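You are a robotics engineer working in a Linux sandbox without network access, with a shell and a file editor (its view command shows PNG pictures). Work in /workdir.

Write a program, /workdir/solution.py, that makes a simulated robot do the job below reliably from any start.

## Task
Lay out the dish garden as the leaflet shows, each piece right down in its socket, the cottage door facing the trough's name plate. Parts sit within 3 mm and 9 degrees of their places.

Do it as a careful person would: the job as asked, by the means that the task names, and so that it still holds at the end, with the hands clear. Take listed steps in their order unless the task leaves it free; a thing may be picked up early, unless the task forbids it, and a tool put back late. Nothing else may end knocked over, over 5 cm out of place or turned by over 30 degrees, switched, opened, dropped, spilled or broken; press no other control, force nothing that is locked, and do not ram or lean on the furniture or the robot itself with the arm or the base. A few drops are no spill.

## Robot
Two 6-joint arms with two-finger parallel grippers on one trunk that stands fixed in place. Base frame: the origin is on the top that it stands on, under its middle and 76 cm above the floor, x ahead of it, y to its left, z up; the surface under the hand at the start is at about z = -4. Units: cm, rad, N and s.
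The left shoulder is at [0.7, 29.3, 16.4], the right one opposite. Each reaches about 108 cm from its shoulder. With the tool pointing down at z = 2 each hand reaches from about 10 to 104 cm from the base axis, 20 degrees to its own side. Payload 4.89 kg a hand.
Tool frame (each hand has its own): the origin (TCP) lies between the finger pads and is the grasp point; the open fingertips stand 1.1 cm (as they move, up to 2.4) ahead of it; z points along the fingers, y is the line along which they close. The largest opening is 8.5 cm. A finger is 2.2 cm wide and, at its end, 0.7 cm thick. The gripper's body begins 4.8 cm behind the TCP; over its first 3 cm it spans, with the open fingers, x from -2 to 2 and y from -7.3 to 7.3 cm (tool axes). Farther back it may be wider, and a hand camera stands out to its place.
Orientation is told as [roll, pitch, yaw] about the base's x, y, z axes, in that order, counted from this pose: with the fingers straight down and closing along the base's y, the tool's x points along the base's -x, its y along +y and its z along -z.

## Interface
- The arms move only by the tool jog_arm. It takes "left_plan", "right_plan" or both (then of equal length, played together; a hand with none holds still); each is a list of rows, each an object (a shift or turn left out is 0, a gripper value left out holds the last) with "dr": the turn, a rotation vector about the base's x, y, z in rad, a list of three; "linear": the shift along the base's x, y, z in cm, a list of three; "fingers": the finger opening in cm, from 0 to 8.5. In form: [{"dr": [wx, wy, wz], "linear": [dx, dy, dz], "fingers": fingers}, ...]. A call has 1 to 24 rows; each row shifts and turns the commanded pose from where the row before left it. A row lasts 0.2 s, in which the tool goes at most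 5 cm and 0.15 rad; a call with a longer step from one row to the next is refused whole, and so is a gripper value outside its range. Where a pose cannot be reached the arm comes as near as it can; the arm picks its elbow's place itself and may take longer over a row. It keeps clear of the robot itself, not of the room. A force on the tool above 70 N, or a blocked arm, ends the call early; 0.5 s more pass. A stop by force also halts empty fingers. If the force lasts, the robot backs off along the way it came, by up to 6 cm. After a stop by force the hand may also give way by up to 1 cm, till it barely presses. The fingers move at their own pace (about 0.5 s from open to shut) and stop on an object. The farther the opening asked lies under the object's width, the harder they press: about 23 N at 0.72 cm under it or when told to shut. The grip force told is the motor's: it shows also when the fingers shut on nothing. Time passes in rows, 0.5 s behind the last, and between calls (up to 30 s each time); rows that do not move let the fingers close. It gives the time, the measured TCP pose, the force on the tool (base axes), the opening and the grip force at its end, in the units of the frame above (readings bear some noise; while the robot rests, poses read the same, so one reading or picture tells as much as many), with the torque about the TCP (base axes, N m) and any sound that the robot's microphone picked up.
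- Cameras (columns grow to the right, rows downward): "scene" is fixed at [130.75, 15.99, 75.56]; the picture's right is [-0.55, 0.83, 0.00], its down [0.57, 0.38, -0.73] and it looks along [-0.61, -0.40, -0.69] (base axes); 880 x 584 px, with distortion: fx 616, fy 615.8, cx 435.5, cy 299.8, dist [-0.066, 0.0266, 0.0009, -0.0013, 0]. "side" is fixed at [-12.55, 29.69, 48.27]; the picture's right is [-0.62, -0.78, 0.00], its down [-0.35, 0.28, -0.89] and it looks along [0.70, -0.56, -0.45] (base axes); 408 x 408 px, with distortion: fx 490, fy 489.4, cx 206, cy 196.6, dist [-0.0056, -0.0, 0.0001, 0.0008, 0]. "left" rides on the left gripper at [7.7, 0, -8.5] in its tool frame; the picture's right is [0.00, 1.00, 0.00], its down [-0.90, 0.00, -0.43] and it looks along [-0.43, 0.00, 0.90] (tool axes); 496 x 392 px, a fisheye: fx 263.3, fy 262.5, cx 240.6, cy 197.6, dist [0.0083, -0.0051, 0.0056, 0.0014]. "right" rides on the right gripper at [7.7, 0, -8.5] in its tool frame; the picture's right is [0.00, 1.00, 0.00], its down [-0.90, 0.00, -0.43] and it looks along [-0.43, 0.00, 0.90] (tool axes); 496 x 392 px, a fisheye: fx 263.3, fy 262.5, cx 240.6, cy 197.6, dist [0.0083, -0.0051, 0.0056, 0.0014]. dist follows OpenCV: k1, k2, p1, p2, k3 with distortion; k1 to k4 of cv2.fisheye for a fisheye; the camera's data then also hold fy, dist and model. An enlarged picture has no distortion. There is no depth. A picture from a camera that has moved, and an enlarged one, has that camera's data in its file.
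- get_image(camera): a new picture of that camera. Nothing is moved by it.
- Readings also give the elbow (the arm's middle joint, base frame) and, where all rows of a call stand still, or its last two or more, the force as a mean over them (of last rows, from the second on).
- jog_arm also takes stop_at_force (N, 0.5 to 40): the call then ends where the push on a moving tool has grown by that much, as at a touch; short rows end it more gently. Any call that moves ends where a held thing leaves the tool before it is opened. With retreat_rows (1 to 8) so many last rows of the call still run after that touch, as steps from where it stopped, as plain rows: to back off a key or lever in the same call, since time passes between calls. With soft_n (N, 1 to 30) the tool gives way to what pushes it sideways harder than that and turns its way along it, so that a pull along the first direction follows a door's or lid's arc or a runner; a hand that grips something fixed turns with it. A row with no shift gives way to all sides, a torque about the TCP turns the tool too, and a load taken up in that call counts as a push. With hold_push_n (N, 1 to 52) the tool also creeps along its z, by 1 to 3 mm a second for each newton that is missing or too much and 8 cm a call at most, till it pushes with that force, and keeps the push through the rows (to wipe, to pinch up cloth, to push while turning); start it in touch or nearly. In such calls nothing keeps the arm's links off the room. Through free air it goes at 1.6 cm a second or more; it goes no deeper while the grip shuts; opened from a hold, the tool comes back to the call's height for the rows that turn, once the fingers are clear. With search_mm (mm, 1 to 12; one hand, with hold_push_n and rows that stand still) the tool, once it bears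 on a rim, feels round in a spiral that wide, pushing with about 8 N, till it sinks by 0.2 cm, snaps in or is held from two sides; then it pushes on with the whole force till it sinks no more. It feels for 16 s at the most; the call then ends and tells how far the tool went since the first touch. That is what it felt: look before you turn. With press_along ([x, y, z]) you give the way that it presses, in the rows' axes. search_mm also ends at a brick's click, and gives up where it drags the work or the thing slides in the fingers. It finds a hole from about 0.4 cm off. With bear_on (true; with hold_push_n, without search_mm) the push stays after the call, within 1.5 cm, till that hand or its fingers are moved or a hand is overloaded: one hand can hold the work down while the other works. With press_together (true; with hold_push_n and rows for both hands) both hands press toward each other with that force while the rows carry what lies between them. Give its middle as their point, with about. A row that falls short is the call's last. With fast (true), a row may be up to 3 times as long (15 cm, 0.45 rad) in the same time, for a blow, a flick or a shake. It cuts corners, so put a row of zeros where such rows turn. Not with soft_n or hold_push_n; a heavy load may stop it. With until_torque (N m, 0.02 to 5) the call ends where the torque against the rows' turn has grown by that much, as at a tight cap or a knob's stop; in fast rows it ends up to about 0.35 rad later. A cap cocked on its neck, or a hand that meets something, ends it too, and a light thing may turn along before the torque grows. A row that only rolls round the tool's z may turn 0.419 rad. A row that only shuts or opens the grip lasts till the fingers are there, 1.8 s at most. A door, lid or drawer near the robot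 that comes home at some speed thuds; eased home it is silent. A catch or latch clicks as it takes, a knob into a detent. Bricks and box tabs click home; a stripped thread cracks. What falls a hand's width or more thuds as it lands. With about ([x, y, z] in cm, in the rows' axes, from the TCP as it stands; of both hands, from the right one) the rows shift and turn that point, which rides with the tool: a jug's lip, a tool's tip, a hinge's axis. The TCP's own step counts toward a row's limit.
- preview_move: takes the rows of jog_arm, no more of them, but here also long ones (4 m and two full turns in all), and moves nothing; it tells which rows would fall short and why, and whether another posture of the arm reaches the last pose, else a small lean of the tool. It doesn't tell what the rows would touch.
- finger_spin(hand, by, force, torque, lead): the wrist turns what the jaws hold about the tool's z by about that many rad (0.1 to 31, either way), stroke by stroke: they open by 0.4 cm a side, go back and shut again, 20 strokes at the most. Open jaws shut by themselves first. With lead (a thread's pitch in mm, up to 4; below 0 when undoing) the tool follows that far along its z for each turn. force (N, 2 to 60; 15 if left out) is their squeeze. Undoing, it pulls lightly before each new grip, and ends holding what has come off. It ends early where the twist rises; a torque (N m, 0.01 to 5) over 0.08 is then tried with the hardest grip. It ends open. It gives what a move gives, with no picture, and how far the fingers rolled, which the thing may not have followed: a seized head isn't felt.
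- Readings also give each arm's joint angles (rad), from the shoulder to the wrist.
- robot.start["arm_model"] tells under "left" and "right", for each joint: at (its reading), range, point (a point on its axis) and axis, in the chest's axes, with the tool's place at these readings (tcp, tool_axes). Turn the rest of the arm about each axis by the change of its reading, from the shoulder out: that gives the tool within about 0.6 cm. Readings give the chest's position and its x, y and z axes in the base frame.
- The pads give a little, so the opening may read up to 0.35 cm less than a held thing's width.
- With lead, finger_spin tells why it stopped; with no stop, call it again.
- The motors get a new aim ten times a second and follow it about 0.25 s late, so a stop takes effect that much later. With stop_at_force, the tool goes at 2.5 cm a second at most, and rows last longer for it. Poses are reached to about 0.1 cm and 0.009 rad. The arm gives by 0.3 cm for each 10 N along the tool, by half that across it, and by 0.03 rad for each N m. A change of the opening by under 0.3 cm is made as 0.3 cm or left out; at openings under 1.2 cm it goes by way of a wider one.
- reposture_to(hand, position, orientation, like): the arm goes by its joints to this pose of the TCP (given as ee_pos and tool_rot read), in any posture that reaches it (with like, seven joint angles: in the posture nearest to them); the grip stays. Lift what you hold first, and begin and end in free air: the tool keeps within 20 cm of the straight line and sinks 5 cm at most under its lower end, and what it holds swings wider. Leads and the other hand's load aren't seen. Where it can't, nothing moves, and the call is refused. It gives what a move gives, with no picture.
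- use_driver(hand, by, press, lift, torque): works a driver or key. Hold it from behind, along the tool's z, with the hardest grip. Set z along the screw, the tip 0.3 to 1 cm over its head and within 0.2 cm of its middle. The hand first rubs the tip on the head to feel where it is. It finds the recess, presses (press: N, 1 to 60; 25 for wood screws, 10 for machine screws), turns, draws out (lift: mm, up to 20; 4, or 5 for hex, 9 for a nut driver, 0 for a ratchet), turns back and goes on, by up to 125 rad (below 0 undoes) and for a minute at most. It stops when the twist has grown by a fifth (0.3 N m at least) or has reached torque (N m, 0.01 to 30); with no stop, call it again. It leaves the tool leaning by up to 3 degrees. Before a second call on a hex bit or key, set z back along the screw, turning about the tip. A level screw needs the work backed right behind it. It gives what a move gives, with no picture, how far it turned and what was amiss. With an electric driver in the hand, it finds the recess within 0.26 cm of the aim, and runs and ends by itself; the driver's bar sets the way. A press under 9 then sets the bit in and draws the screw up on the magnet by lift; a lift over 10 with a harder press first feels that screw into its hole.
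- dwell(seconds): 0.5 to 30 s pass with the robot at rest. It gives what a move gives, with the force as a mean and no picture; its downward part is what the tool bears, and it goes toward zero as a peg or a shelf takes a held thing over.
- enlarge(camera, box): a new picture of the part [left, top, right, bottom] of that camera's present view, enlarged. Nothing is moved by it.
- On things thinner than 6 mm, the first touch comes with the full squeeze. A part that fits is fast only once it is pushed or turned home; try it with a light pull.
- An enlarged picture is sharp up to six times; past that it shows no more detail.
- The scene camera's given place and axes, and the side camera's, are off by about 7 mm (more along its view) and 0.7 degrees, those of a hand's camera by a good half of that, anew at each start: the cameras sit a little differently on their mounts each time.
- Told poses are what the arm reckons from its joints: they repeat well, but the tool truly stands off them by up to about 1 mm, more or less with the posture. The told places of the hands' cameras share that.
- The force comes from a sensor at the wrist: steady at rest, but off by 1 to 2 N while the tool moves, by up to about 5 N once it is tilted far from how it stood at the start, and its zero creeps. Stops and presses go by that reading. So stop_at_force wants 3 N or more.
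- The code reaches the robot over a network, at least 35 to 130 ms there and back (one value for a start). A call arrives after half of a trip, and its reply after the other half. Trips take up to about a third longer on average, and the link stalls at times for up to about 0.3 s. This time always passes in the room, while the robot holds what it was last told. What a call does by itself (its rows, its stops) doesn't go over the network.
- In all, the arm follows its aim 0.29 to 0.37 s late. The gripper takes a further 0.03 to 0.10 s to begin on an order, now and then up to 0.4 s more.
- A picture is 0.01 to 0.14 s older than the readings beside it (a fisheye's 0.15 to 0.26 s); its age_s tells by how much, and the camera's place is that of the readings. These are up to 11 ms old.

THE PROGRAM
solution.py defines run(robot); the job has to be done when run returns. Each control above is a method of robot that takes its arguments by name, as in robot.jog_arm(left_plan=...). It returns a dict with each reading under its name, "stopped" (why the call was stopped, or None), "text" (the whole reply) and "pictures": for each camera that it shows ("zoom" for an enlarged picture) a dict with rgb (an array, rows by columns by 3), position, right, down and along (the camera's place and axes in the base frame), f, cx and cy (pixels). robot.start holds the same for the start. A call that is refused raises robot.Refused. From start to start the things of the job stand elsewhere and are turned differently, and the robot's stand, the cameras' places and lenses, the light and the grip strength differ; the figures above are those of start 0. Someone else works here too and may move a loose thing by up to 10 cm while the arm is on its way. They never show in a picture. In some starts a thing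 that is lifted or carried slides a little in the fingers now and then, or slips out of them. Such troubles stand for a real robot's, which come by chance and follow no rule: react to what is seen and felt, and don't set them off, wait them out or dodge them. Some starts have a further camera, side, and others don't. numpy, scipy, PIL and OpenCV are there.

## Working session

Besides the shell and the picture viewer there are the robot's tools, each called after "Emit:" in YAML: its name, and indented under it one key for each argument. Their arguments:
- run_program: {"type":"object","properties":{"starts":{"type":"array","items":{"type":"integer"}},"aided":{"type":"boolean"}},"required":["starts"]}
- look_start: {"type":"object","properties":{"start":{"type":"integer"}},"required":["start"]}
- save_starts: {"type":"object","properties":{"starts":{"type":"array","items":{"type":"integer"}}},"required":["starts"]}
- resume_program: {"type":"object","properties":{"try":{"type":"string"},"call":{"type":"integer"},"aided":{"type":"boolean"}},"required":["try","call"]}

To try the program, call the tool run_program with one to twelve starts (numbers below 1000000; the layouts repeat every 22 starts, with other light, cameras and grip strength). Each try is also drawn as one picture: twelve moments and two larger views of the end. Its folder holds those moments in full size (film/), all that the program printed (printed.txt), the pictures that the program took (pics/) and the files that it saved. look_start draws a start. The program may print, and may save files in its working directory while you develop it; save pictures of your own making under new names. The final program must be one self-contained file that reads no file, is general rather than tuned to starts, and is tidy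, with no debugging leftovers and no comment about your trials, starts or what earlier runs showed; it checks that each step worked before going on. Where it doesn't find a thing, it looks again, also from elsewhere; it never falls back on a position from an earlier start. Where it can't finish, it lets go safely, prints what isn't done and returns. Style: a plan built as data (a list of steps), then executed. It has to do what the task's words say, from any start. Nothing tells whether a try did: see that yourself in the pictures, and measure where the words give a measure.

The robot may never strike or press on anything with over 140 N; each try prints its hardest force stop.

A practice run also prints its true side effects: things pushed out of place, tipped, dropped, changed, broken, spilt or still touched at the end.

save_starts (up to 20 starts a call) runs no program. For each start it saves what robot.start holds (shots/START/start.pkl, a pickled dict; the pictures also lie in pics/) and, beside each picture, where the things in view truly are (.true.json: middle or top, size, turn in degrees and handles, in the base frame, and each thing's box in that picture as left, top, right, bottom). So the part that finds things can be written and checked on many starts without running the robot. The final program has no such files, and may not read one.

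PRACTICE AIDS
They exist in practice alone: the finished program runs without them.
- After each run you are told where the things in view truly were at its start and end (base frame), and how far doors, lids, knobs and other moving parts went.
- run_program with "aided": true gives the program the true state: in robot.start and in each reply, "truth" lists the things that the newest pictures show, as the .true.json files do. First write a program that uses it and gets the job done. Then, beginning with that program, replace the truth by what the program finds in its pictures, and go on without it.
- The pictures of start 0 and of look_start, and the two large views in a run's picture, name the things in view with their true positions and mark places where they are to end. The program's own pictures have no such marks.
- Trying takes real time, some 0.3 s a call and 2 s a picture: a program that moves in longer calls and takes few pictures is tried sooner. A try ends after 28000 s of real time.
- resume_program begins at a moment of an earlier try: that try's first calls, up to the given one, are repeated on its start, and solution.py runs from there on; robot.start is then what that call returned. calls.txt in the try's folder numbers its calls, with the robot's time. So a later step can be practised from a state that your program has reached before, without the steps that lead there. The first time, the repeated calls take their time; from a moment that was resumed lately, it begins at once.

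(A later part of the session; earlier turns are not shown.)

```bash
cd /workdir; sed -n 620,960p solution.py
```

```text
@dataclass
class Camera:
    """How a camera really sits on its mount, and its colour cast."""
    name: str
    mount: np.ndarray = field(default_factory=lambda: np.eye(4))
    cast: np.ndarray = field(default_factory=lambda: np.zeros(3, np.float32))


@dataclass
class View:
    """An undistorted picture, with the place of its camera, which may be off by about `slack`.

    Its blockers are the things that may hide others in it. A wary view doesn't trust what is seen
    against a blocker either, unless that is plain.
    """
    camera: Camera
    rgb: np.ndarray
    told: np.ndarray
    focal: float
    centre: np.ndarray
    blockers: list
    slack: float
    wary: bool = False

    @classmethod
    def of(cls, camera, picture, blockers=()):
        axes = Rotation.from_matrix(np.column_stack([picture[key] for key in ("right", "down", "along")]))
        return cls(camera, np.ascontiguousarray(picture["rgb"]), pose(picture["position"], axes.as_matrix()),
                   float(picture["f"]), np.array([picture["cx"], picture["cy"]], float) - 0.5, list(blockers),
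                   0.06 if camera.name in SIDES else 0.2)

    @property
    def eye(self):
        return self.told @ self.camera.mount

    def behind(self, blockers):
        return replace(self, blockers=self.blockers + list(blockers))

    def without(self, shape):
        return replace(self, blockers=[blocker for blocker in self.blockers if blocker[0] is not shape])

    def project(self, points):
        """Pixels and depths of points."""
        local = carry(inv(self.eye), points)
        depth = np.maximum(local[..., 2], 1e-3)
        return local[..., :2] / depth[..., None] * self.focal + self.centre, depth

    def rays(self, pixels):
        flat = (np.asarray(pixels, float) - self.centre) / self.focal
        return unit(np.concatenate([flat, np.ones(flat.shape[:-1] + (1,))], axis=-1)) @ self.eye[:3, :3].T

    def holds(self, pixels, border=2):
        return np.all((pixels > border) & (pixels < np.array(self.rgb.shape[1::-1]) - 1 - border), axis=-1)

    def sample(self, pixels, blur=0.0):
        """The picture at a grid of pixels, smoothed over about `blur` pixels."""
        size = 2 * int(blur / 2) + 1
        rgb = cv2.blur(self.rgb, (size, size)) if size > 1 else self.rgb
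        pixels = pixels.astype(np.float32)
        return cv2.remap(rgb, pixels[..., 0], pixels[..., 1], cv2.INTER_LINEAR,
                         borderMode=cv2.BORDER_REPLICATE).astype(np.float32)

    def colours(self, rgb):
        return colours_of(rgb) - self.camera.cast

    def open_range(self, points):
        """How far the view reaches toward each point before a blocker ends it; 0 outside the picture."""
        flat, eye = points.reshape(-1, 3), self.eye[:3, 3]
        ranges, rays = np.where(self.holds(self.project(flat)[0]), np.inf, 0), unit(flat - eye)
        for shape, frame in self.blockers:
            middle = carry(frame, shape.middle) - eye
            close = np.flatnonzero((ranges > 0) & (middle @ middle - (rays @ middle) ** 2 < (shape.radius + 0.3) ** 2))
            for batch in np.array_split(close, -(-len(close) // 4000)) if len(close) else ():
                depth, _ = shape.cast(carry(inv(frame), eye), rays[batch] @ frame[:3, :3], swell=0.06)
                if self.wary and not shape.plain:
                    depth[np.isfinite(depth)] = 0
                ranges[batch] = np.minimum(ranges[batch], depth)
        return ranges.reshape(points.shape[:-1])

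    def shows(self, points):
        return self.open_range(points) > np.linalg.norm(points - self.eye[:3, 3], axis=-1) - 0.2

    def sharpness(self, point):
        """Pixels to a cm at a point."""
        return self.focal / self.project(point)[1]


Edges = namedtuple("Edges", "points pixels normals paints scale")
# An edge found in a picture is a plane through the camera, in which a point of the shape should lie.
Match = namedtuple("Match", "points normals heights weights")


def visible_edges(shape, frame, view, spacing):
    """Spots where the view should show an edge of the shape, with the paints on both sides."""
    eye = carry(inv(frame), view.eye[:3, 3])
    points, tangents = shape.outline(eye, spacing)
    ranges, rays = np.linalg.norm(points - eye, axis=1), unit(points - eye)
    across = np.cross(rays, tangents)
    keep = (np.linalg.norm(across, axis=1) > 0.25) & view.shows(carry(frame, points))
    keep[keep] = shape.cast(eye, rays[keep], swell=-0.02)[0] > ranges[keep] - 0.05
    points, tangents, across = points[keep], tangents[keep], unit(across[keep])
    sides = []
    for sign in (-1, 1):
        rays = unit(points + sign * 0.04 * across - eye)
        reach, parts = shape.cast(eye, rays)
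        reach = np.minimum(reach, 1e3)
        sides.append((shape.paints[parts], reach, shape.normals(eye + reach[:, None] * rays, parts)))
    (paint_a, reach_a, normal_a), (paint_b, reach_b, normal_b) = sides
    crease = (np.abs(reach_a - reach_b) > 0.5) | (np.sum(normal_a * normal_b, axis=1) < 0.85)
    real = ((paint_a != paint_b) | (paint_a != NOTHING) & crease) & (paint_a != LEAVES) & (paint_b != LEAVES)
    pixels, depths = view.project(carry(frame, points))
    normals = unit((view.project(carry(frame, points + 0.01 * tangents))[0] - pixels)[:, ::-1] * [1, -1])
    normals *= np.sign(np.sum(normals * (view.project(carry(frame, points + 0.01 * across))[0] - pixels), axis=1))[:, None]
    found = Edges(points, pixels, normals, np.column_stack([paint_a, paint_b]), view.focal / depths)
    return Edges(*(values[real] for values in found))


def fitting_paints(paints, before, after):
    """How well the colours on both sides of possible edges suit the paints expected there."""
    fit = 1.0
    for own, other, colours in ((paints[:, :1], paints[:, 1:], before), (paints[:, 1:], paints[:, :1], after)):
        like = likeness(colours, np.where(own == NOTHING, other, own))
        fit = fit * np.where(own == NOTHING, 1 - 0.6 * like, 0.2 + 0.8 * like)
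    return fit


def match_edges(view, edges, reach):
    """Looks across each expected edge, up to `reach` cm each way, for a step between the right paints."""
    count, side = 12, 3
    if not len(edges.points):
        return Match(edges.points, edges.points, np.zeros(0), np.zeros(0))
    step = np.maximum(reach * edges.scale / count, 0.8)
    offsets = np.arange(-count - side, count + side + 1) * step[:, None]
    lines = edges.pixels[:, None] + offsets[..., None] * edges.normals[:, None]
    along = np.maximum(0.035 * edges.scale, 1.0)[:, None] * edges.normals[:, ::-1] * [1, -1]
    rgb = sum(view.sample(lines + k * along[:, None]) for k in (-1, 0, 1)) / 3
    ahead, behind = rgb[:, side + 1:1 - side], rgb[:, side - 1:-1 - side]
    change = 2 * (ahead - behind) / (ahead + behind + 4 * SHADE_FLOOR)
    light = change.mean(-1, keepdims=True)
    strength = np.sqrt(light[..., 0] ** 2 + 3 * np.sum((change - light) ** 2, -1))
    colours = view.colours(rgb)
    score = strength / (strength + 0.15) * fitting_paints(edges.paints, colours[:, :-2 * side], colours[:, 2 * side:])
    score *= np.exp(-0.5 * (offsets[:, side:-side] / (0.8 * reach * edges.scale[:, None] + 1)) ** 2)
    peak = (strength[:, 1:-1] >= strength[:, :-2]) & (strength[:, 1:-1] >= strength[:, 2:])
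    best = 1 + np.argmax(score[:, 1:-1] * peak, axis=1)
    rows = np.arange(len(best))
    low, top, high = (strength[rows, best + k] for k in (-1, 0, 1))
    offset = (best - count + np.clip((high - low) / (2 * (2 * top - low - high) + 1e-6), -0.5, 0.5)) * step
    weights = np.clip(score[rows, best] * peak[rows, best - 1] / 0.3, 0, 1) * (top > 0.04)
    found = edges.pixels + offset[:, None] * edges.normals
    normals = unit(np.cross(view.rays(found - along), view.rays(found + along)))
    return Match(edges.points, normals, normals @ view.eye[:3, 3], weights)


def misses(match, frame, shift=0.0):
    """How far each spot lies from the edge matched to it."""
    return np.sum(match.normals * (carry(frame, match.points) + shift), axis=1) - match.heights


Fit = namedtuple("Fit", "frame shifts")
EDGE_SPACING, EDGE_NOISE = 0.2, 0.07


def refine(shape, frame, views, prior, reaches=(0.6, 0.35, 0.2, 0.12)):
    """Moves a shape till its edges lie on those in the views, each of which may be off by its slack.

    `prior` gives, for a pose, a vector of how unlikely it is, in standard deviations.
    """
    shifts = np.zeros((len(views), 3))
    slacks = np.repeat([view.slack for view in views], 3)
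    size = 6 + 3 * len(views)
    for reach in reaches:
        matches = [match_edges(view, visible_edges(shape, shifted(frame, shift), view, EDGE_SPACING), reach)
                   for view, shift in zip(views, shifts)]
        for _ in range(3):
            doubt = prior(frame)
            slopes = np.zeros((len(doubt), size))
            slopes[:, :6] = np.array([prior(nudged(frame, twist)) - doubt for twist in 1e-4 * np.eye(6)]).T / 1e-4
            normal = slopes.T @ slopes + np.diag(np.r_[np.full(6, 0.1), slacks ** -2.0])
            pull = slopes.T @ doubt + np.r_[np.zeros(6), shifts.ravel() / slacks ** 2]
            for index, match in enumerate(matches):
                miss = misses(match, frame, shifts[index])
                slopes = np.zeros((len(miss), size))
                slopes[:, :3] = slopes[:, 6 + 3 * index:9 + 3 * index] = match.normals
                slopes[:, 3:6] = np.cross(match.points @ frame[:3, :3].T, match.normals)
                weighted = slopes.T * match.weights / (1 + (3 * miss / reach) ** 2) / (EDGE_NOISE + reach / 4) ** 2
                normal, pull = normal + weighted @ slopes, pull + weighted @ miss
            step = -np.linalg.solve(normal, pull)
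            frame, shifts = nudged(frame, step[:6]), shifts + step[6:].reshape(-1, 3)
    return Fit(frame, shifts)


def near(frame, shift_spread, turn_spread, axes=np.eye(3), about=np.zeros(3)):
    """A prior: the pose is close to this one, with spreads along and round these axes at a point of its own."""
    def prior(other):
        shift = (carry(other, about) - carry(frame, about)) @ axes
        return np.r_[shift / shift_spread, turn_of(other[:3, :3] @ frame[:3, :3].T) @ axes / turn_spread]
    return prior


POT_IN_LEAVES = 0.3


class Patch:
    """A small square of a view, taken across the line of sight to a spot."""

    def __init__(self, view, spot, half, cell):
        self.spot, self.cell, self.eye = spot, cell, view.eye[:3, 3]
        self.sight, self.range = unit(spot - self.eye), np.linalg.norm(spot - self.eye)
        right = unit(np.cross(view.eye[:3, 1], self.sight))
        self.axes = np.array([right, np.cross(self.sight, right)])
        points = self.grid(half)
        self.colours = view.colours(view.sample(view.project(points)[0], cell * view.sharpness(spot)))
        self.open_range = view.open_range(points)
        self.shown = np.float32(self.open_range > self.range - 2.0)
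        self.maps = {}

    def grid(self, half):
        steps = np.arange(-int(half / self.cell), int(half / self.cell) + 1) * self.cell
        return self.spot + np.stack(np.meshgrid(steps, steps), axis=-1) @ self.axes

    def cells(self, points):
        """Column and row offsets from the middle cell at which points are seen."""
        rays = points - self.eye
        return rays @ self.axes.T * (self.range / (rays @ self.sight))[..., None] / self.cell

    def like(self, paint):
        if paint not in self.maps:
            self.maps[paint] = np.float32(likeness(self.colours, paint))
        return self.maps[paint]

    def paints(self, shape, rotation):
        """The depths and paints that a shape would show with its middle at the spot."""
        rays = unit(self.grid(shape.radius + 0.5) - self.eye)
        depths, parts = shape.cast(shape.middle + (self.eye - self.spot) @ rotation, rays.reshape(-1, 3) @ rotation)
        return depths.reshape(rays.shape[:2]), shape.paints[parts].reshape(rays.shape[:2])

    def sketch(self, shape, rotation):
        """Those depths, the cells of leaves, and for each paint its cells and the ones just outside beside them."""
        depths, paints = self.paints(shape, rotation)
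        kernel = np.ones((2 * int(0.45 / self.cell) + 1,) * 2, np.uint8)
        leaves = paints == LEAVES
        outside = (cv2.dilate(np.uint8(leaves), kernel, iterations=2) == 0) & (paints == NOTHING)
        areas = [(paint, paints == paint) for paint in np.unique(paints[paints > LEAVES])]
        return depths, leaves, [(paint, own, (cv2.dilate(np.uint8(own), kernel) > 0) & outside) for paint, own in areas]

    def misplaced(self, shape):
        """For each cell, how much more of a pot's paint it shows than leaves would."""
        return self.like(shape.mark) - POT_IN_LEAVES

    def scores(self, shape, rotation):
        """For each place of the shape's middle: how well its paints agree, and what share of it is in sight."""
        depths, leaves, areas = self.sketch(shape, rotation)
        inside = sum((own for _, own, _ in areas), np.zeros(depths.shape, np.float32))
        shown = cv2.matchTemplate(self.shown, inside, cv2.TM_CCORR)
        if leaves.any():
            shown += np.maximum(cv2.matchTemplate(self.misplaced(shape) * self.shown, np.float32(leaves), cv2.TM_CCORR), 0)
        agreed = sum(cv2.matchTemplate(self.like(paint) * self.shown, np.float32(own) - around, cv2.TM_CCORR)
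                     for paint, own, around in areas)
        return agreed / np.maximum(shown, 0.3 * inside.sum() + 1), np.minimum(shown / (inside.sum() + 1), 1)


def edges_borne_out(shape, frame, view):
    """From 0 to 1, for each spot on the shape's visible edges, how well the view shows an edge there."""
    edges = visible_edges(shape, frame, view, EDGE_SPACING)
    match = match_edges(view, edges, 0.15)
    return match.weights * np.exp(-0.5 * (misses(match, frame) / (0.06 + 0.8 / edges.scale)) ** 2)


def agreement(shape, frame, view):
    """From 0 to 1, how well a view bears out the paints and edges of a shape; and how much that view counts."""
    middle = carry(frame, shape.middle)
    patch = Patch(view, middle, shape.radius + 0.5, 0.12)
    depths, leaves, areas = patch.sketch(shape, frame[:3, :3])
    shown, behind = patch.open_range > depths - 0.2, patch.open_range > patch.range + 1.0
    painted = sum(np.sum(own & shown) for _, own, _ in areas)
    seen = painted + max(patch.misplaced(shape)[leaves & shown].sum(), 0)
    if seen < 20:
        return 0.0, 0.0
    paints = sum(patch.like(paint)[own & shown].sum() - 0.5 * patch.like(paint)[around & behind].sum()
                 for paint, own, around in areas)
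    close = edges_borne_out(shape, frame, view)
    share = seen / np.isfinite(depths).sum()
    agreed = (max(paints, 0) + painted * close.sum() / max(len(close), 1)) / (2 * seen)
    return agreed, share * min(np.sqrt(view.sharpness(middle) / 40), 1)


def quality(shape, fit, views):
    """The agreement of all views together; it sinks where they hardly show the shape."""
    agreed, counts = np.array([agreement(shape, shifted(fit.frame, shift), view)
                               for view, shift in zip(views, fit.shifts)]).T
    strain = max(np.linalg.norm(shift) / max(view.slack, 0.06) for view, shift in zip(views, fit.shifts))
    return agreed @ counts / max(counts.sum(), 0.3) - 0.02 * max(strain - 3, 0)


def level_fit(shape, frame, view, yaw_spread=0.002):
    """The pose of a shape that can only have slid a little, and the share of its edges that the view bears out."""
    prior = near(frame, np.array([0.4, 0.4, 0.04]), np.array([0.002, 0.002, yaw_spread]))
    best = frame, 0.0
    for start in 0.5 * np.array([0 * X, X, Y, -X, -Y]):
        fitted = refine(shape, shifted(frame, start), [replace(view, slack=0.01)], prior, (0.35, 0.2, 0.1)).frame
        close = edges_borne_out(shape, fitted, view)
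        if (share := close.sum() / max(len(close), 25)) > best[1] + 0.08:
            best = fitted, share
        if share > 0.75:
            break
    return best


def displacement(view, shape, frame, in_front):
    """How far to the side a view shows a shape from where that is; nothing if it hardly shows the shape."""
    fitted, share = level_fit(shape, frame, view.without(shape).behind(in_front))
    return (fitted - frame)[:3, 3] * (share > 0.3)


def registered(view, shape, frame, in_front):
    """The view moved sideways, so that it shows a shape where that is known to be."""
    offset = displacement(view, shape, frame, in_front)
    return replace(view, told=shifted(view.told, -offset), slack=0.04) if offset.any() else view




def fit_about(shape, frame, views, axes, spreads, wide_spreads):
    """The pose and quality of a shape that should be within the spreads of this pose, along and round these axes.

    A pose within the wide spreads is taken only where it suits the views clearly better.
    """
    def fitted(start, spreads, reaches):
        prior = near(frame, np.array(spreads[:3]), np.array(spreads[3:]), axes, shape.middle)
        fit = refine(shape, start, views, prior, reaches)
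        return fit.frame, quality(shape, fit, views), np.sum(prior(fit.frame) ** 2)

    close = fitted(frame, spreads, (0.4, 0.2, 0.12))
    middle = pose(carry(frame, shape.middle))
    twists = [np.zeros(6)] + [size * wide_spreads[k] * np.eye(6)[k] for k in range(6) if wide_spreads[k] > 0.12
                              for size in ((-1.5, 1.5) if close[1] > 0.6 else (-3, -1.5, 1.5, 3))]
    starts = [nudged(middle, np.r_[axes @ twist[:3], axes @ twist[3:]]) @ inv(middle) @ frame for twist in twists]
    wide = max((fitted(start, wide_spreads, (0.5, 0.3, 0.2, 0.12)) for start in starts), key=lambda fit: fit[1] - 0.005 * fit[2])
    return (wide if wide[1] - 0.005 * wide[2] > close[1] + 0.06 else close)[:2]
```

```bash
cd /workdir; sed -n 960,1330p solution.py
```

```text
    return (wide if wide[1] - 0.005 * wide[2] > close[1] + 0.06 else close)[:2]


# ---------------------------------------------------------------- the kit

def peg(paint, radius, length, chamfer, at=(0, 0)):
    return lathe(paint, [(radius - chamfer, 0), (radius, 1.6 * chamfer), (radius, length)], at, 16)


def plug_parts(paint, crown):
    return [lathe("soil", [(0.96, 0), (1.2, 0.5)]), lathe(paint, [(1.2, 0.5), (1.2, 2.86)]),
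            lathe("leaves", [(0.95, 2.86), *crown], sides=10)]


def toadstool_parts(paint):
    return [peg("stem", 0.35, 1.15, 0.1), lathe("stem", [(0.55, 1.15), (0.45, 2.6)], sides=16),
            lathe(paint, [(1.15, 2.6), (1.25, 3.1), (1.15, 3.5), (0.88, 3.87), (0.45, 4.12), (0.1, 4.19)])]


PARTS = {
    "echeveria": plug_parts("teal", [(1.3, 3.4), (1.2, 4.2), (0.4, 5.0)]),
    "nerve plant": plug_parts("pink", [(1.5, 3.3), (1.4, 4.3), (0.6, 4.8)]),
    "fern": plug_parts("lime", [(1.3, 3.8), (1.2, 5.0), (0.6, 5.5)]),
    "cottage": [
        stack("stone", [(2.05, 1.55, 0), (2.3, 1.8, 0.3), (2.3, 1.8, 1.05)]),
        stack("plaster", [(2.3, 1.8, 1.05), (2.3, 1.8, 4.2)]), stack("recess", [(1.46, 0.96, 4.1), (1.46, 0.96, 4.205)]),
        cuboid("blue", (0.5, 1.6), (1.7, 1.82), (1.07, 3.23)), cuboid("amber", (-1.72, -0.31), (1.7, 1.82), (2.0, 3.23))],
    "cottage roof": [
        stack("timber", [(1.25, 0.75, 0), (1.4, 0.9, 0.2), (1.4, 0.9, 0.7)]),
        stack("brick", [(2.7, 2.2, 0.7), (2.7, 2.2, 1.5), (2.7, 0, 3.3)]),
        stack("flue", [(0.55, 0.55, 2.75), (0.55, 0.55, 2.856), (0.55, 0, 3.306)], (-1.2, 0))],
    "chimney": [
        stack("stone", [(0.38, 0.38, 0), (0.5, 0.5, 0.2), (0.5, 0.5, 2.0)]), stack("stone", [(0.7, 0.7, 2.0), (0.7, 0.7, 3.4)]),
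        lathe("clay", [(0.4, 3.4), (0.4, 3.5)], sides=12)],
    "beehive": [
        peg("soil", 0.5, 1.17, 0.15), lathe("straw", [(1.3, 1.17), (1.25, 1.96), (1.09, 2.76), (0.81, 3.46), (0.37, 4.1)])],
    "bridge": [
        peg("soil", 0.3, 1.7, 0.09, (-2.4, 0)), peg("soil", 0.3, 1.7, 0.09, (2.4, 0)),
        *arch("deck", 3.1, (-0.97, 0.97), (1.4, 1.9), 0.8),
        *arch("rail", 3.1, (0.97, 1.21), (1.4, 3.0), 0.8), *arch("rail", 3.1, (-1.21, -0.97), (1.4, 3.0), 0.8)],
    "well": [
        stack("stone", [(1.1, 1.1, 0), (1.3, 1.3, 0.25), (1.3, 1.3, 0.9)]), lathe("stone", [(1.29, 0.9), (1.29, 2.4)]),
        lathe("water", [(0.9, 2.3), (0.9, 2.405)], sides=16),
        *[stack("timber", [(0.19, 0.19, 2.4), (0.19, 0.19, 4.0)], (x, 0)) for x in (-1.03, 1.03)],
        stack("timber", [(1.5, 1.3, 4.0), (1.5, 1.3, 4.1), (1.5, 0, 5.3)])],
    "yellow toadstool": toadstool_parts("yellow"),
    "red toadstool": toadstool_parts("red"),
    "fence": [
        *[lathe("white", [(0.3, 0), (0.3, 4.0)], (x, 0), 16) for x in (-2, 2)],
        *[stack("white", [(0.25, 0.22, 1.52), (0.25, 0.22, 3.74)], (x, 0)) for x in (-1.2, -0.4, 0.4, 1.2)],
        *[stack("white", [(2, 0.12, z - 0.17), (2, 0.12, z + 0.17)]) for z in (2.0, 3.1)]],
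    "lantern post": [
        peg("stone", 0.5, 1.2, 0.16), lathe("stone", [(1.2, 1.2), (1.2, 1.73), (0.6, 2.12)]),
        lathe("stone", [(0.6, 2.12), (0.6, 3.6)], sides=16), lathe("stone", [(0.35, 3.6), (0.35, 4.1), (0.24, 4.3)], sides=16)],
    "firebox": [
        lathe("stone", [(1.15, 0), (1.15, 1.8)]), lathe("panes", [(1.16, 0.46), (1.16, 1.4)]),
        lathe("stone", [(0.35, 1.8), (0.35, 2.2), (0.24, 2.4)], sides=16), lathe("bore", [(0.43, -0.005), (0.43, 0.1)], sides=16)],
    "lantern roof": [
        lathe("slate", [(1.7, 0), (1.7, 0.8), (0.48, 1.62)]), lathe("slate", [(0.48, 1.62), (0.3, 2.2)], sides=16),
        lathe("bore", [(0.43, -0.005), (0.43, 0.1)], sides=16)],
}


# Two faces by which a piece can be pinched: the yaw of the closing line from the piece's y, the width
# between them, their half length and heights, and the opening that passes all that is above them.
Pinch = namedtuple("Pinch", "yaw width half zs span")
PLUG_PINCHES = [Pinch(0, 2.4, 0, (0.5, 2.86), 4.5)]
CAP_PINCHES = [Pinch(0, 2.5, 0, (2.8, 3.3), 3.5)]
PINCHES = {
    "echeveria": PLUG_PINCHES, "nerve plant": PLUG_PINCHES, "fern": PLUG_PINCHES,
    "cottage": [Pinch(yaw, 3.6, 2.3, (0.3, 4.2), 4.7) for yaw in (0, 180)]
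    + [Pinch(yaw, 4.6, 1.8, (0.3, 4.2), 5.7) for yaw in (90, 270)],
    "cottage roof": [Pinch(yaw, 4.4, 2.7, (0.7, 1.5), 5.5) for yaw in (0, 180)]
    + [Pinch(yaw, 5.4, 1.3, (0.7, 2.3), 6.5) for yaw in (90, 270)],
    "chimney": [Pinch(0, 1.4, 0.7, (2.0, 3.4), 2.5)],
    "beehive": [Pinch(0, 2.6, 0, (1.17, 1.96), 3.6)],
    "bridge": [Pinch(0, 2.42, 1.5, (2.2, 3.6), 3.5), Pinch(90, 6.2, 1.1, (1.4, 3.0), 7.3)],
    "well": [Pinch(0, 2.6, 0, (0.9, 4.1), 3.7), Pinch(90, 3.0, 0.6, (4.0, 4.7), 4.1)],
    "yellow toadstool": CAP_PINCHES, "red toadstool": CAP_PINCHES,
    "fence": [Pinch(0, 0.44, 1.4, (1.5, 3.7), 2.0), Pinch(90, 4.6, 0, (0, 4.0), 5.6), Pinch(90, 4.6, 0, (3.2, 3.6), 5.6)],
    "lantern post": [Pinch(0, 1.2, 0, (2.12, 3.6), 2.3), Pinch(0, 2.4, 0, (1.2, 1.73), 3.4)],
    "firebox": [Pinch(0, 2.3, 0, (0, 1.8), 3.3)],
    "lantern roof": [Pinch(0, 3.4, 0, (0, 0.8), 4.4)],
}
PAD_HALF, PAD_LENGTH = 1.1, 3.75
Holds = namedtuple("Holds", "pinch tools costs")


def holds_of(body, pinch, step=10):
    """Tool poses, in the piece's frame, in which the pads take that pinch, each with a cost.

    A hold costs more where it is infirm, and where the hand's camera would look along the piece and miss a tilt.
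    """
    tip, middle = fingertip(pinch.width), np.array([0, 0, np.mean(pinch.zs)])
    axes = spin(np.outer(np.arange(180, -180, -step) * DEG, Y)) @ TOOL_DOWN
    on_pad = np.array([[x, 0, tip - bite] for x in (-0.6, 0, 0.6) for bite in (-0.4, 0, 0.25, 0.55, 0.9, 1.4)]
                      + [[x, 0, tip - 0.2] for x in (-0.9, 0.9)])
    tools = (pose(middle, axes)[:, None] @ pose(-on_pad)).reshape(-1, 4, 4)
    face = np.array([[x, 0, z] for x in np.linspace(-pinch.half, pinch.half, 15) for z in np.linspace(*pinch.zs, 15)])
    x, _, z = np.moveaxis(carry(inv(tools), face), -1, 0)
    inside = np.clip(np.minimum(PAD_HALF - np.abs(x), PAD_LENGTH / 2 - np.abs(z - tip + PAD_LENGTH / 2)), 0, 0.6)
    cover, deepest = inside.sum(1) + 1e-9, inside.max(1)
    costs = (1 - cover / cover.max() + 0.4 * np.abs(inside @ face[:, 0]) / cover
             + np.interp(deepest, (0.2, 0.3, 0.6), (2.2, 0.6, 0))
             + np.interp(angle_between(carry(tools, CAMERA_IN_TOOL[:3, 3]) - middle, Z) / DEG, (12, 24), (0.8, 0)))
    tools = pose(rotation=spin(pinch.yaw * DEG * Z)) @ tools
    balls = np.vstack([hand_balls(pinch.width + 0.15)] + [
        chain([x, y, tip + 0.2, 0], [x, y, tip - PAD_LENGTH, 0], 9)
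        for x in np.linspace(-1.3, 1.3, 7) for y in np.array([-1, 1]) * (pinch.width / 2 + 0.09)])
    tools, costs = tools[deepest > 0.19], costs[deepest > 0.19]
    free = np.array([np.all(body.distance(carry(tool, balls[:, :3])) > balls[:, 3]) for tool in tools])
    return Holds(pinch, tools[free], costs[free])


def bulk_of(corners):
    """An upright drum or block round these corners, whichever is smaller."""
    low, high = corners.min(0), corners.max(0)
    middle = (low + high)[:2] / 2
    radius = np.linalg.norm(corners[:, :2] - middle, axis=1).max()
    if np.pi * radius ** 2 < np.prod((high - low)[:2]):
        return drum(radius, (low[2], high[2]), middle)
    return block(*zip(low, high))


class Kind:
    """A sort of piece: its shape, how often it repeats round its upright axis (0: round), and its telltale paint."""

    def __init__(self, name, repeats, mark):
        self.name, self.repeats, self.mark = name, repeats, PAINT_NAMES.index(mark)
        parts = PARTS[name]
        self.shape = Shape(parts, self.mark)
        self.body = Shape([part for part in parts if part.paint != "leaves"])
        self.leafy = len(self.body.parts) < len(parts)
        self.bulk = [bulk_of(part.corners) for part in parts] if len(parts) < 7 else [bulk_of(self.shape.corners)]
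        self.same = pose(rotation=spin(np.outer(np.linspace(0, 2 * np.pi, repeats or 24, endpoint=False), Z)))

    @cached_property
    def holds(self):
        return [holds_of(self.body, pinch) for pinch in PINCHES[self.name]]

    @cached_property
    def rests(self):
        """The directions, in its own frame, that can point up while the piece rests on level ground."""
        ups = []
        for shape in (self.body, self.shape):
            planes = ConvexHull(shape.corners).equations
            feet = self.body.middle - (planes[:, :3] @ self.body.middle + planes[:, 3])[:, None] * planes[:, :3]
            ups.append(-planes[(feet @ planes[:, :3].T + planes[:, 3]).max(1) < 0.05, :3])
        return np.vstack(ups)

    def yaws(self, step):
        return np.arange(0, 360 / self.repeats, step) * DEG if self.repeats else np.zeros(1)

    def upright(self):
        return spin(np.outer(self.yaws(15), Z))

    def look_alikes(self):
        """Turns about its middle after which the piece may look much the same."""
        turns = [np.pi * X] + [np.pi / 2 * Z, np.pi * Y] * (self.repeats in (1, 2))
        return [pose(self.shape.middle, spin(turn)) @ pose(-self.shape.middle) for turn in turns]

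    def tumbled(self):
        """Rotations that cover all the ways in which the piece can lie."""
        leans = [spin(heading * Z) @ spin(tilt * DEG * Y) for tilt in (25, 50, 70, 90, 110, 135, 160, 180)
                 for heading in np.linspace(0, 2 * np.pi, int(1.5 + 15 * np.sin(tilt * DEG)), endpoint=False)]
        return (np.array(leans)[:, None] @ spin(np.outer(self.yaws(30), Z))).reshape(-1, 3, 3)


class Lump:
    """Stands in for a piece that is to be pinched just anyhow, between level jaws."""

    def __init__(self, width, height, span, step):
        self.shape = self.body = Shape([lathe("wood", [(width / 2, 0), (width / 2, height)])])
        self.same = pose(rotation=spin(np.outer(np.arange(0, 360, 15) * DEG, Z)))
        self.holds = [holds_of(self.body, Pinch(0, width, 0, (0.35 * height, 0.55 * height), span), step)]


KINDS = {kind.name: kind for kind in (
    Kind("echeveria", 0, "teal"), Kind("nerve plant", 0, "pink"), Kind("fern", 0, "lime"),
    Kind("cottage", 1, "plaster"), Kind("cottage roof", 1, "brick"), Kind("chimney", 4, "stone"),
    Kind("beehive", 0, "straw"), Kind("bridge", 2, "rail"), Kind("well", 2, "stone"),
    Kind("yellow toadstool", 0, "yellow"), Kind("red toadstool", 0, "red"), Kind("fence", 2, "white"),
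    Kind("lantern post", 0, "stone"), Kind("firebox", 0, "stone"), Kind("lantern roof", 0, "slate"),
)}


# ---------------------------------------------------------------- the trough, its board, and what hides them

ROUND_SOCKETS = [(-10.8, -5.6, 1.2), (-6.0, -5.5, 1.2), (2.0, -5.5, 1.2), (-10.6, 0.0, 0.5), (-5.2, 1.2, 0.3),
                 (-0.4, 1.2, 0.3), (11.0, 1.4, 0.35), (-10.1, 5.8, 0.5), (-5.6, 6.2, 0.35),
                 (1.8, 6.6, 0.3), (5.8, 6.6, 0.3), (8.0, 6.6, 0.3), (12.0, 6.6, 0.3)]
SQUARE_SOCKETS = [(8.7, -4.5, 2.31, 1.81), (4.7, 1.7, 1.31, 1.31)]
RING_Z, RING_WIDTH = 0.665, 0.383
# The blocks on the board that the kit came in: middle, half sizes and top.
HOLDERS = [(-47.25, -12.5, 1.15, 1.15, -1.8), (-39.25, -12.5, 2.0, 2.0, -2.0), (-47.25, 1.9, 3.25, 0.86, -1.8),
           (-39.25, 1.9, 2.86, 0.86, -1.8), (-39.25, -5.2, 2.86, 0.86, -1.8), (-39.25, 9.0, 1.85, 1.85, -2.0),
           (-31.25, 9.0, 0.97, 0.97, -1.8), (-31.25, 1.9, 1.15, 1.15, -1.8), (-31.25, -5.2, 0.97, 0.97, -1.8),
           (20.8, 9.0, 1.15, 1.15, -1.8), (20.8, -5.2, 1.85, 1.85, -2.0), (20.8, -12.5, 1.85, 1.85, -2.0)]
TABLE = block(TABLE_X, TABLE_Y, (-80, TABLE_Z))
BELOW_SOCKETS = block(TROUGH_X, TROUGH_Y, (-9, -0.4))
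TRAY = [block(BOARD_X, BOARD_Y, (-9, BOARD_Z)), block(TROUGH_X, TROUGH_Y, (-9, MOSS_Z)),
        *[block((x - 0.35, x + 0.35), TROUGH_Y, (-9, TROUGH_TOP)) for x in (-13.55, 13.55)],
        *[block(TROUGH_X, (y - 0.35, y + 0.35), (-9, TROUGH_TOP)) for y in (-9.05, 9.05)],
        *[block((x - a, x + a), (y - b, y + b), (-9, top)) for x, y, a, b, top in HOLDERS]]


def ring_parts():
    parts = []
    for paint, grown, zs in (("ring", RING_WIDTH, (RING_Z - 0.004, RING_Z)), ("moss", 0, (RING_Z - 0.002, RING_Z + 0.002))):
        parts += [lathe(paint, [(r + grown, z) for z in zs], (x, y), 16 if r < 1 else 24) for x, y, r in ROUND_SOCKETS]
        parts += [stack(paint, [(a + grown, b + grown, z) for z in zs], (x, y)) for x, y, a, b in SQUARE_SOCKETS]
    return parts


def shape_of(solids, plain):
    signs = np.array([[i, j, k] for i in (-1, 1) for j in (-1, 1) for k in (-1, 1)])
    return Shape([Part("wood", carry(solid.frame, signs * solid.half)) for solid in solids], plain=plain)


def hull_of(balls):
    ways = unit([[i, j, k] for i in (-1, 0, 1) for j in (-1, 0, 1) for k in (-1, 0, 1) if (i + j + k) % 2])
    return Part("wood", (balls[:, None, :3] + 1.15 * balls[:, None, 3:] * ways).reshape(-1, 3))


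RINGS = Shape(ring_parts())
TRAY_SHAPE = shape_of(TRAY, True)
SCREENS = [shape_of([FURNITURE["leaflet"], FURNITURE["leaflet stand"]], False), shape_of([FURNITURE["counter"]], True)]
LINK_SHAPES = [Shape([hull_of(balls[k:k + 4]) for k in range(0, len(balls) - 1, 3)]) for balls in LINK_BALLS]


@lru_cache(maxsize=None)
def finger_shape(opening):
    face, tip = opening / 2, fingertip(opening)
    finger = [cuboid("wood", (-1.15, 1.15), (face, face + 0.8), (tip - 3.8, tip)),
              stack("wood", [(0.8, 0.35, tip - 0.4), (0.9, 0.75, tip - 1.6), (0.9, 0.75, tip - 4)], (0, face + 0.8)),
              hull_of(finger_balls(opening)[38:54])]
    return Shape(finger + [Part("wood", part.corners * [1, -1, 1]) for part in finger])


def arm_blockers(side, q, tool, opening, own_camera):
    """The shapes of an arm; for the camera that rides on it, only its fingers matter."""
    fingers = [(finger_shape(round(opening, 1)), tool)]
    if own_camera:
        return fingers
    links = [(shape, MIRROR[side] @ frame[0]) for shape, frame in zip(LINK_SHAPES, link_frames(q))]
    return fingers + links + [(HAND_SHAPE, tool)]


HAND_SHAPE = Shape([hull_of(BODY_BALLS)])


def within(points, xs, ys, border=0.0):
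    return ((np.abs(points[..., 0] - np.mean(xs)) < np.ptp(xs) / 2 + border)
            & (np.abs(points[..., 1] - np.mean(ys)) < np.ptp(ys) / 2 + border))


def impassable(space):
    """The solids that no piece can be inside of."""
    return space.furniture() + placed([TABLE], space.room) + placed([TRAY[0], BELOW_SOCKETS], space.trough)


def ground_under(trough, points):
    """The height of the table, the board or the moss under points."""
    local = carry(inv(trough), points)
    return np.select([within(local, TROUGH_X, TROUGH_Y), within(local, BOARD_X, BOARD_Y)], [MOSS_Z, BOARD_Z], TABLE_Z)


def level_grid(xs, ys, z, cell):
    x, y = np.meshgrid(np.arange(xs[0], xs[1] + 1e-6, cell), np.arange(ys[0], ys[1] + 1e-6, cell))
    return np.stack([x, y, np.full(x.shape, z)], axis=-1)


def moss_pattern(points):
    """Where, among level points of the trough's frame, moss is to be seen."""
    sockets = [drum(r, (-9, 9), (x, y)) for x, y, r in ROUND_SOCKETS]
    sockets += [block((x - a, x + a), (y - b, y + b), (-9, 9)) for x, y, a, b in SQUARE_SOCKETS]
    rings = np.abs(distance_to(sockets, points, 1.0) - RING_WIDTH / 2) < 0.3
    stream = np.abs(points[..., 0] + 2.8) < 0.8
    return np.float32(within(points, (-13.2, 13.2), (-8.7, 8.7)) & ~rings & ~stream)


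def spot_trough(view, middle, span, yaws, cell):
    """The trough's pose that suits a view best within `span` of `middle`, and how well it does."""
    half = 18.0
    points = level_grid(*((at - span - half, at + span + half) for at in middle[:2]), RING_Z, cell)
    pixels = view.project(points)[0]
    moss = likeness(view.colours(view.sample(pixels, cell * view.sharpness(middle))), MOSS)
    moss = np.float32(moss * view.holds(pixels))
    square = level_grid((-half, half), (-half, half), 0, cell)
    best = (-1.0, None)
    for yaw in yaws:
        pattern = moss_pattern(square @ spin(yaw * Z))
        scores = cv2.matchTemplate(moss, pattern, cv2.TM_CCOEFF) / (pattern.var() * pattern.size)
        _, score, _, (column, row) = cv2.minMaxLoc(scores)
        if score > best[0]:
            best = (score, pose([*(points[row, column, :2] + half), 0], spin(yaw * Z)))
    return best


def yaw_of(frame):
    return np.arctan2(frame[1, 0], frame[0, 0])


def find_trough(view):
    """The trough's pose in a wide view of the table, or None."""
    _, rough = spot_trough(view, np.array([60.0, 0, 0]), 55, np.arange(0, 180, 5) * DEG, 0.5)
    yaws = yaw_of(rough) + (np.arange(-4, 5) + [[0], [180]]).ravel() * DEG
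    score, frame = spot_trough(view, rough[:3, 3], 3, yaws, 0.2)
    return frame if score > 0.4 else None


def track_trough(trough, view):
    """The trough's pose in a view of the place where it was, or None."""
    frame, share = level_fit(RINGS, trough, view, 0.02)
    if share < 0.45:
        rough = spot_trough(view, trough[:3, 3], 12, yaw_of(trough) + np.arange(-30, 31, 1.5) * DEG, 0.25)[1]
        frame, share = level_fit(RINGS, rough, view, 0.02)
    return frame if share > 0.45 else None


def ring_match(trough, view):
    """The edges of the rings on the moss, as found in a view whose camera may be off by a cm or two."""
    view = view.without(TRAY_SHAPE)
    rough = spot_trough(view, trough[:3, 3], 3.5, yaw_of(trough) + np.arange(-1, 2) * DEG, 0.15)[1]
    starts = [shifted(rough, depth * unit(rough[:3, 3] - view.eye[:3, 3])) for depth in (0, -1.1, 1.1)]
    fits = [refine(RINGS, start, [view], near(start, 0.7, 0.02), (0.4, 0.3, 0.2, 0.12)) for start in starts]
    frame = max((shifted(fit.frame, fit.shifts[0]) for fit in fits), key=lambda frame: edges_borne_out(RINGS, frame, view).sum())
    match = match_edges(view, visible_edges(RINGS, frame, view, 0.4), 0.1)
    return match._replace(weights=match.weights * (np.abs(misses(match, frame)) < 0.1))


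def calibrate(trough, views):
    """Sets the mounts and colour casts of the views' cameras by the rings on the moss; gives the trough's pose."""
    cameras = list({view.camera.name: view.camera for view in views}.values())
    owners = [[camera.name for camera in cameras].index(view.camera.name) for view in views]
    spreads = np.r_[3.0, 3.0, 0.02, np.concatenate([MOUNT_SPREADS[camera.name == "scene"] for camera in cameras]),
                    np.full(3 * len(views), 0.04)]
    seen = [(ring_match(trough, view), view.eye) for view in views]

    def unpack(values):
        mounts = values[3:3 + 6 * len(cameras)].reshape(-1, 6)
        return (nudged(trough, np.r_[values[:2], 0, 0, 0, values[2]]), pose(mounts[:, :3], spin(mounts[:, 3:])),
                values[3 + mounts.size:].reshape(-1, 3))

    def residuals(scaled):
        frame, mounts, shifts = unpack(scaled * spreads)
        return np.concatenate([scaled] + [
            misses(match, eye @ inv(view.told @ mounts[owner]) @ shifted(frame, shift)) * match.weights / EDGE_NOISE
            for view, owner, shift, (match, eye) in zip(views, owners, shifts, seen)])

    trough, mounts, _ = unpack(least_squares(residuals, np.zeros(len(spreads)), max_nfev=8).x * spreads)
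    board = carry(trough, np.vstack([level_grid((-25, 24), (11, 15), BOARD_Z, 0.5).reshape(-1, 3),
                                     level_grid((-22, -16), (-14, 11), BOARD_Z, 0.5).reshape(-1, 3)]))
    for camera, mount in zip(cameras, mounts):
        camera.mount = mount
        samples = np.vstack([view.sample(view.project(board)[0][None])[0][view.shows(board)]
                             for view in views if view.camera is camera])
        if len(samples) > 50:
            camera.cast = np.float32(np.median(colours_of(samples), axis=0) - BOARD_COLOUR)
    return trough


MOUNT_SPREADS = {False: [0.3, 0.3, 0.6, 0.006, 0.006, 0.006], True: [0.6, 0.6, 1.0, 0.012, 0.012, 0.012]}


# ---------------------------------------------------------------- finding pieces

Finding = namedtuple("Finding", "quality frame standing")
UNSEEN = Finding(0.0, None, False)
SURE, CLEAR, LIKELY, POSSIBLE, FAINT = 0.75, 0.65, 0.55, 0.35, 0.25
HALF_TURN = pose(rotation=spin(np.pi * Z))
```

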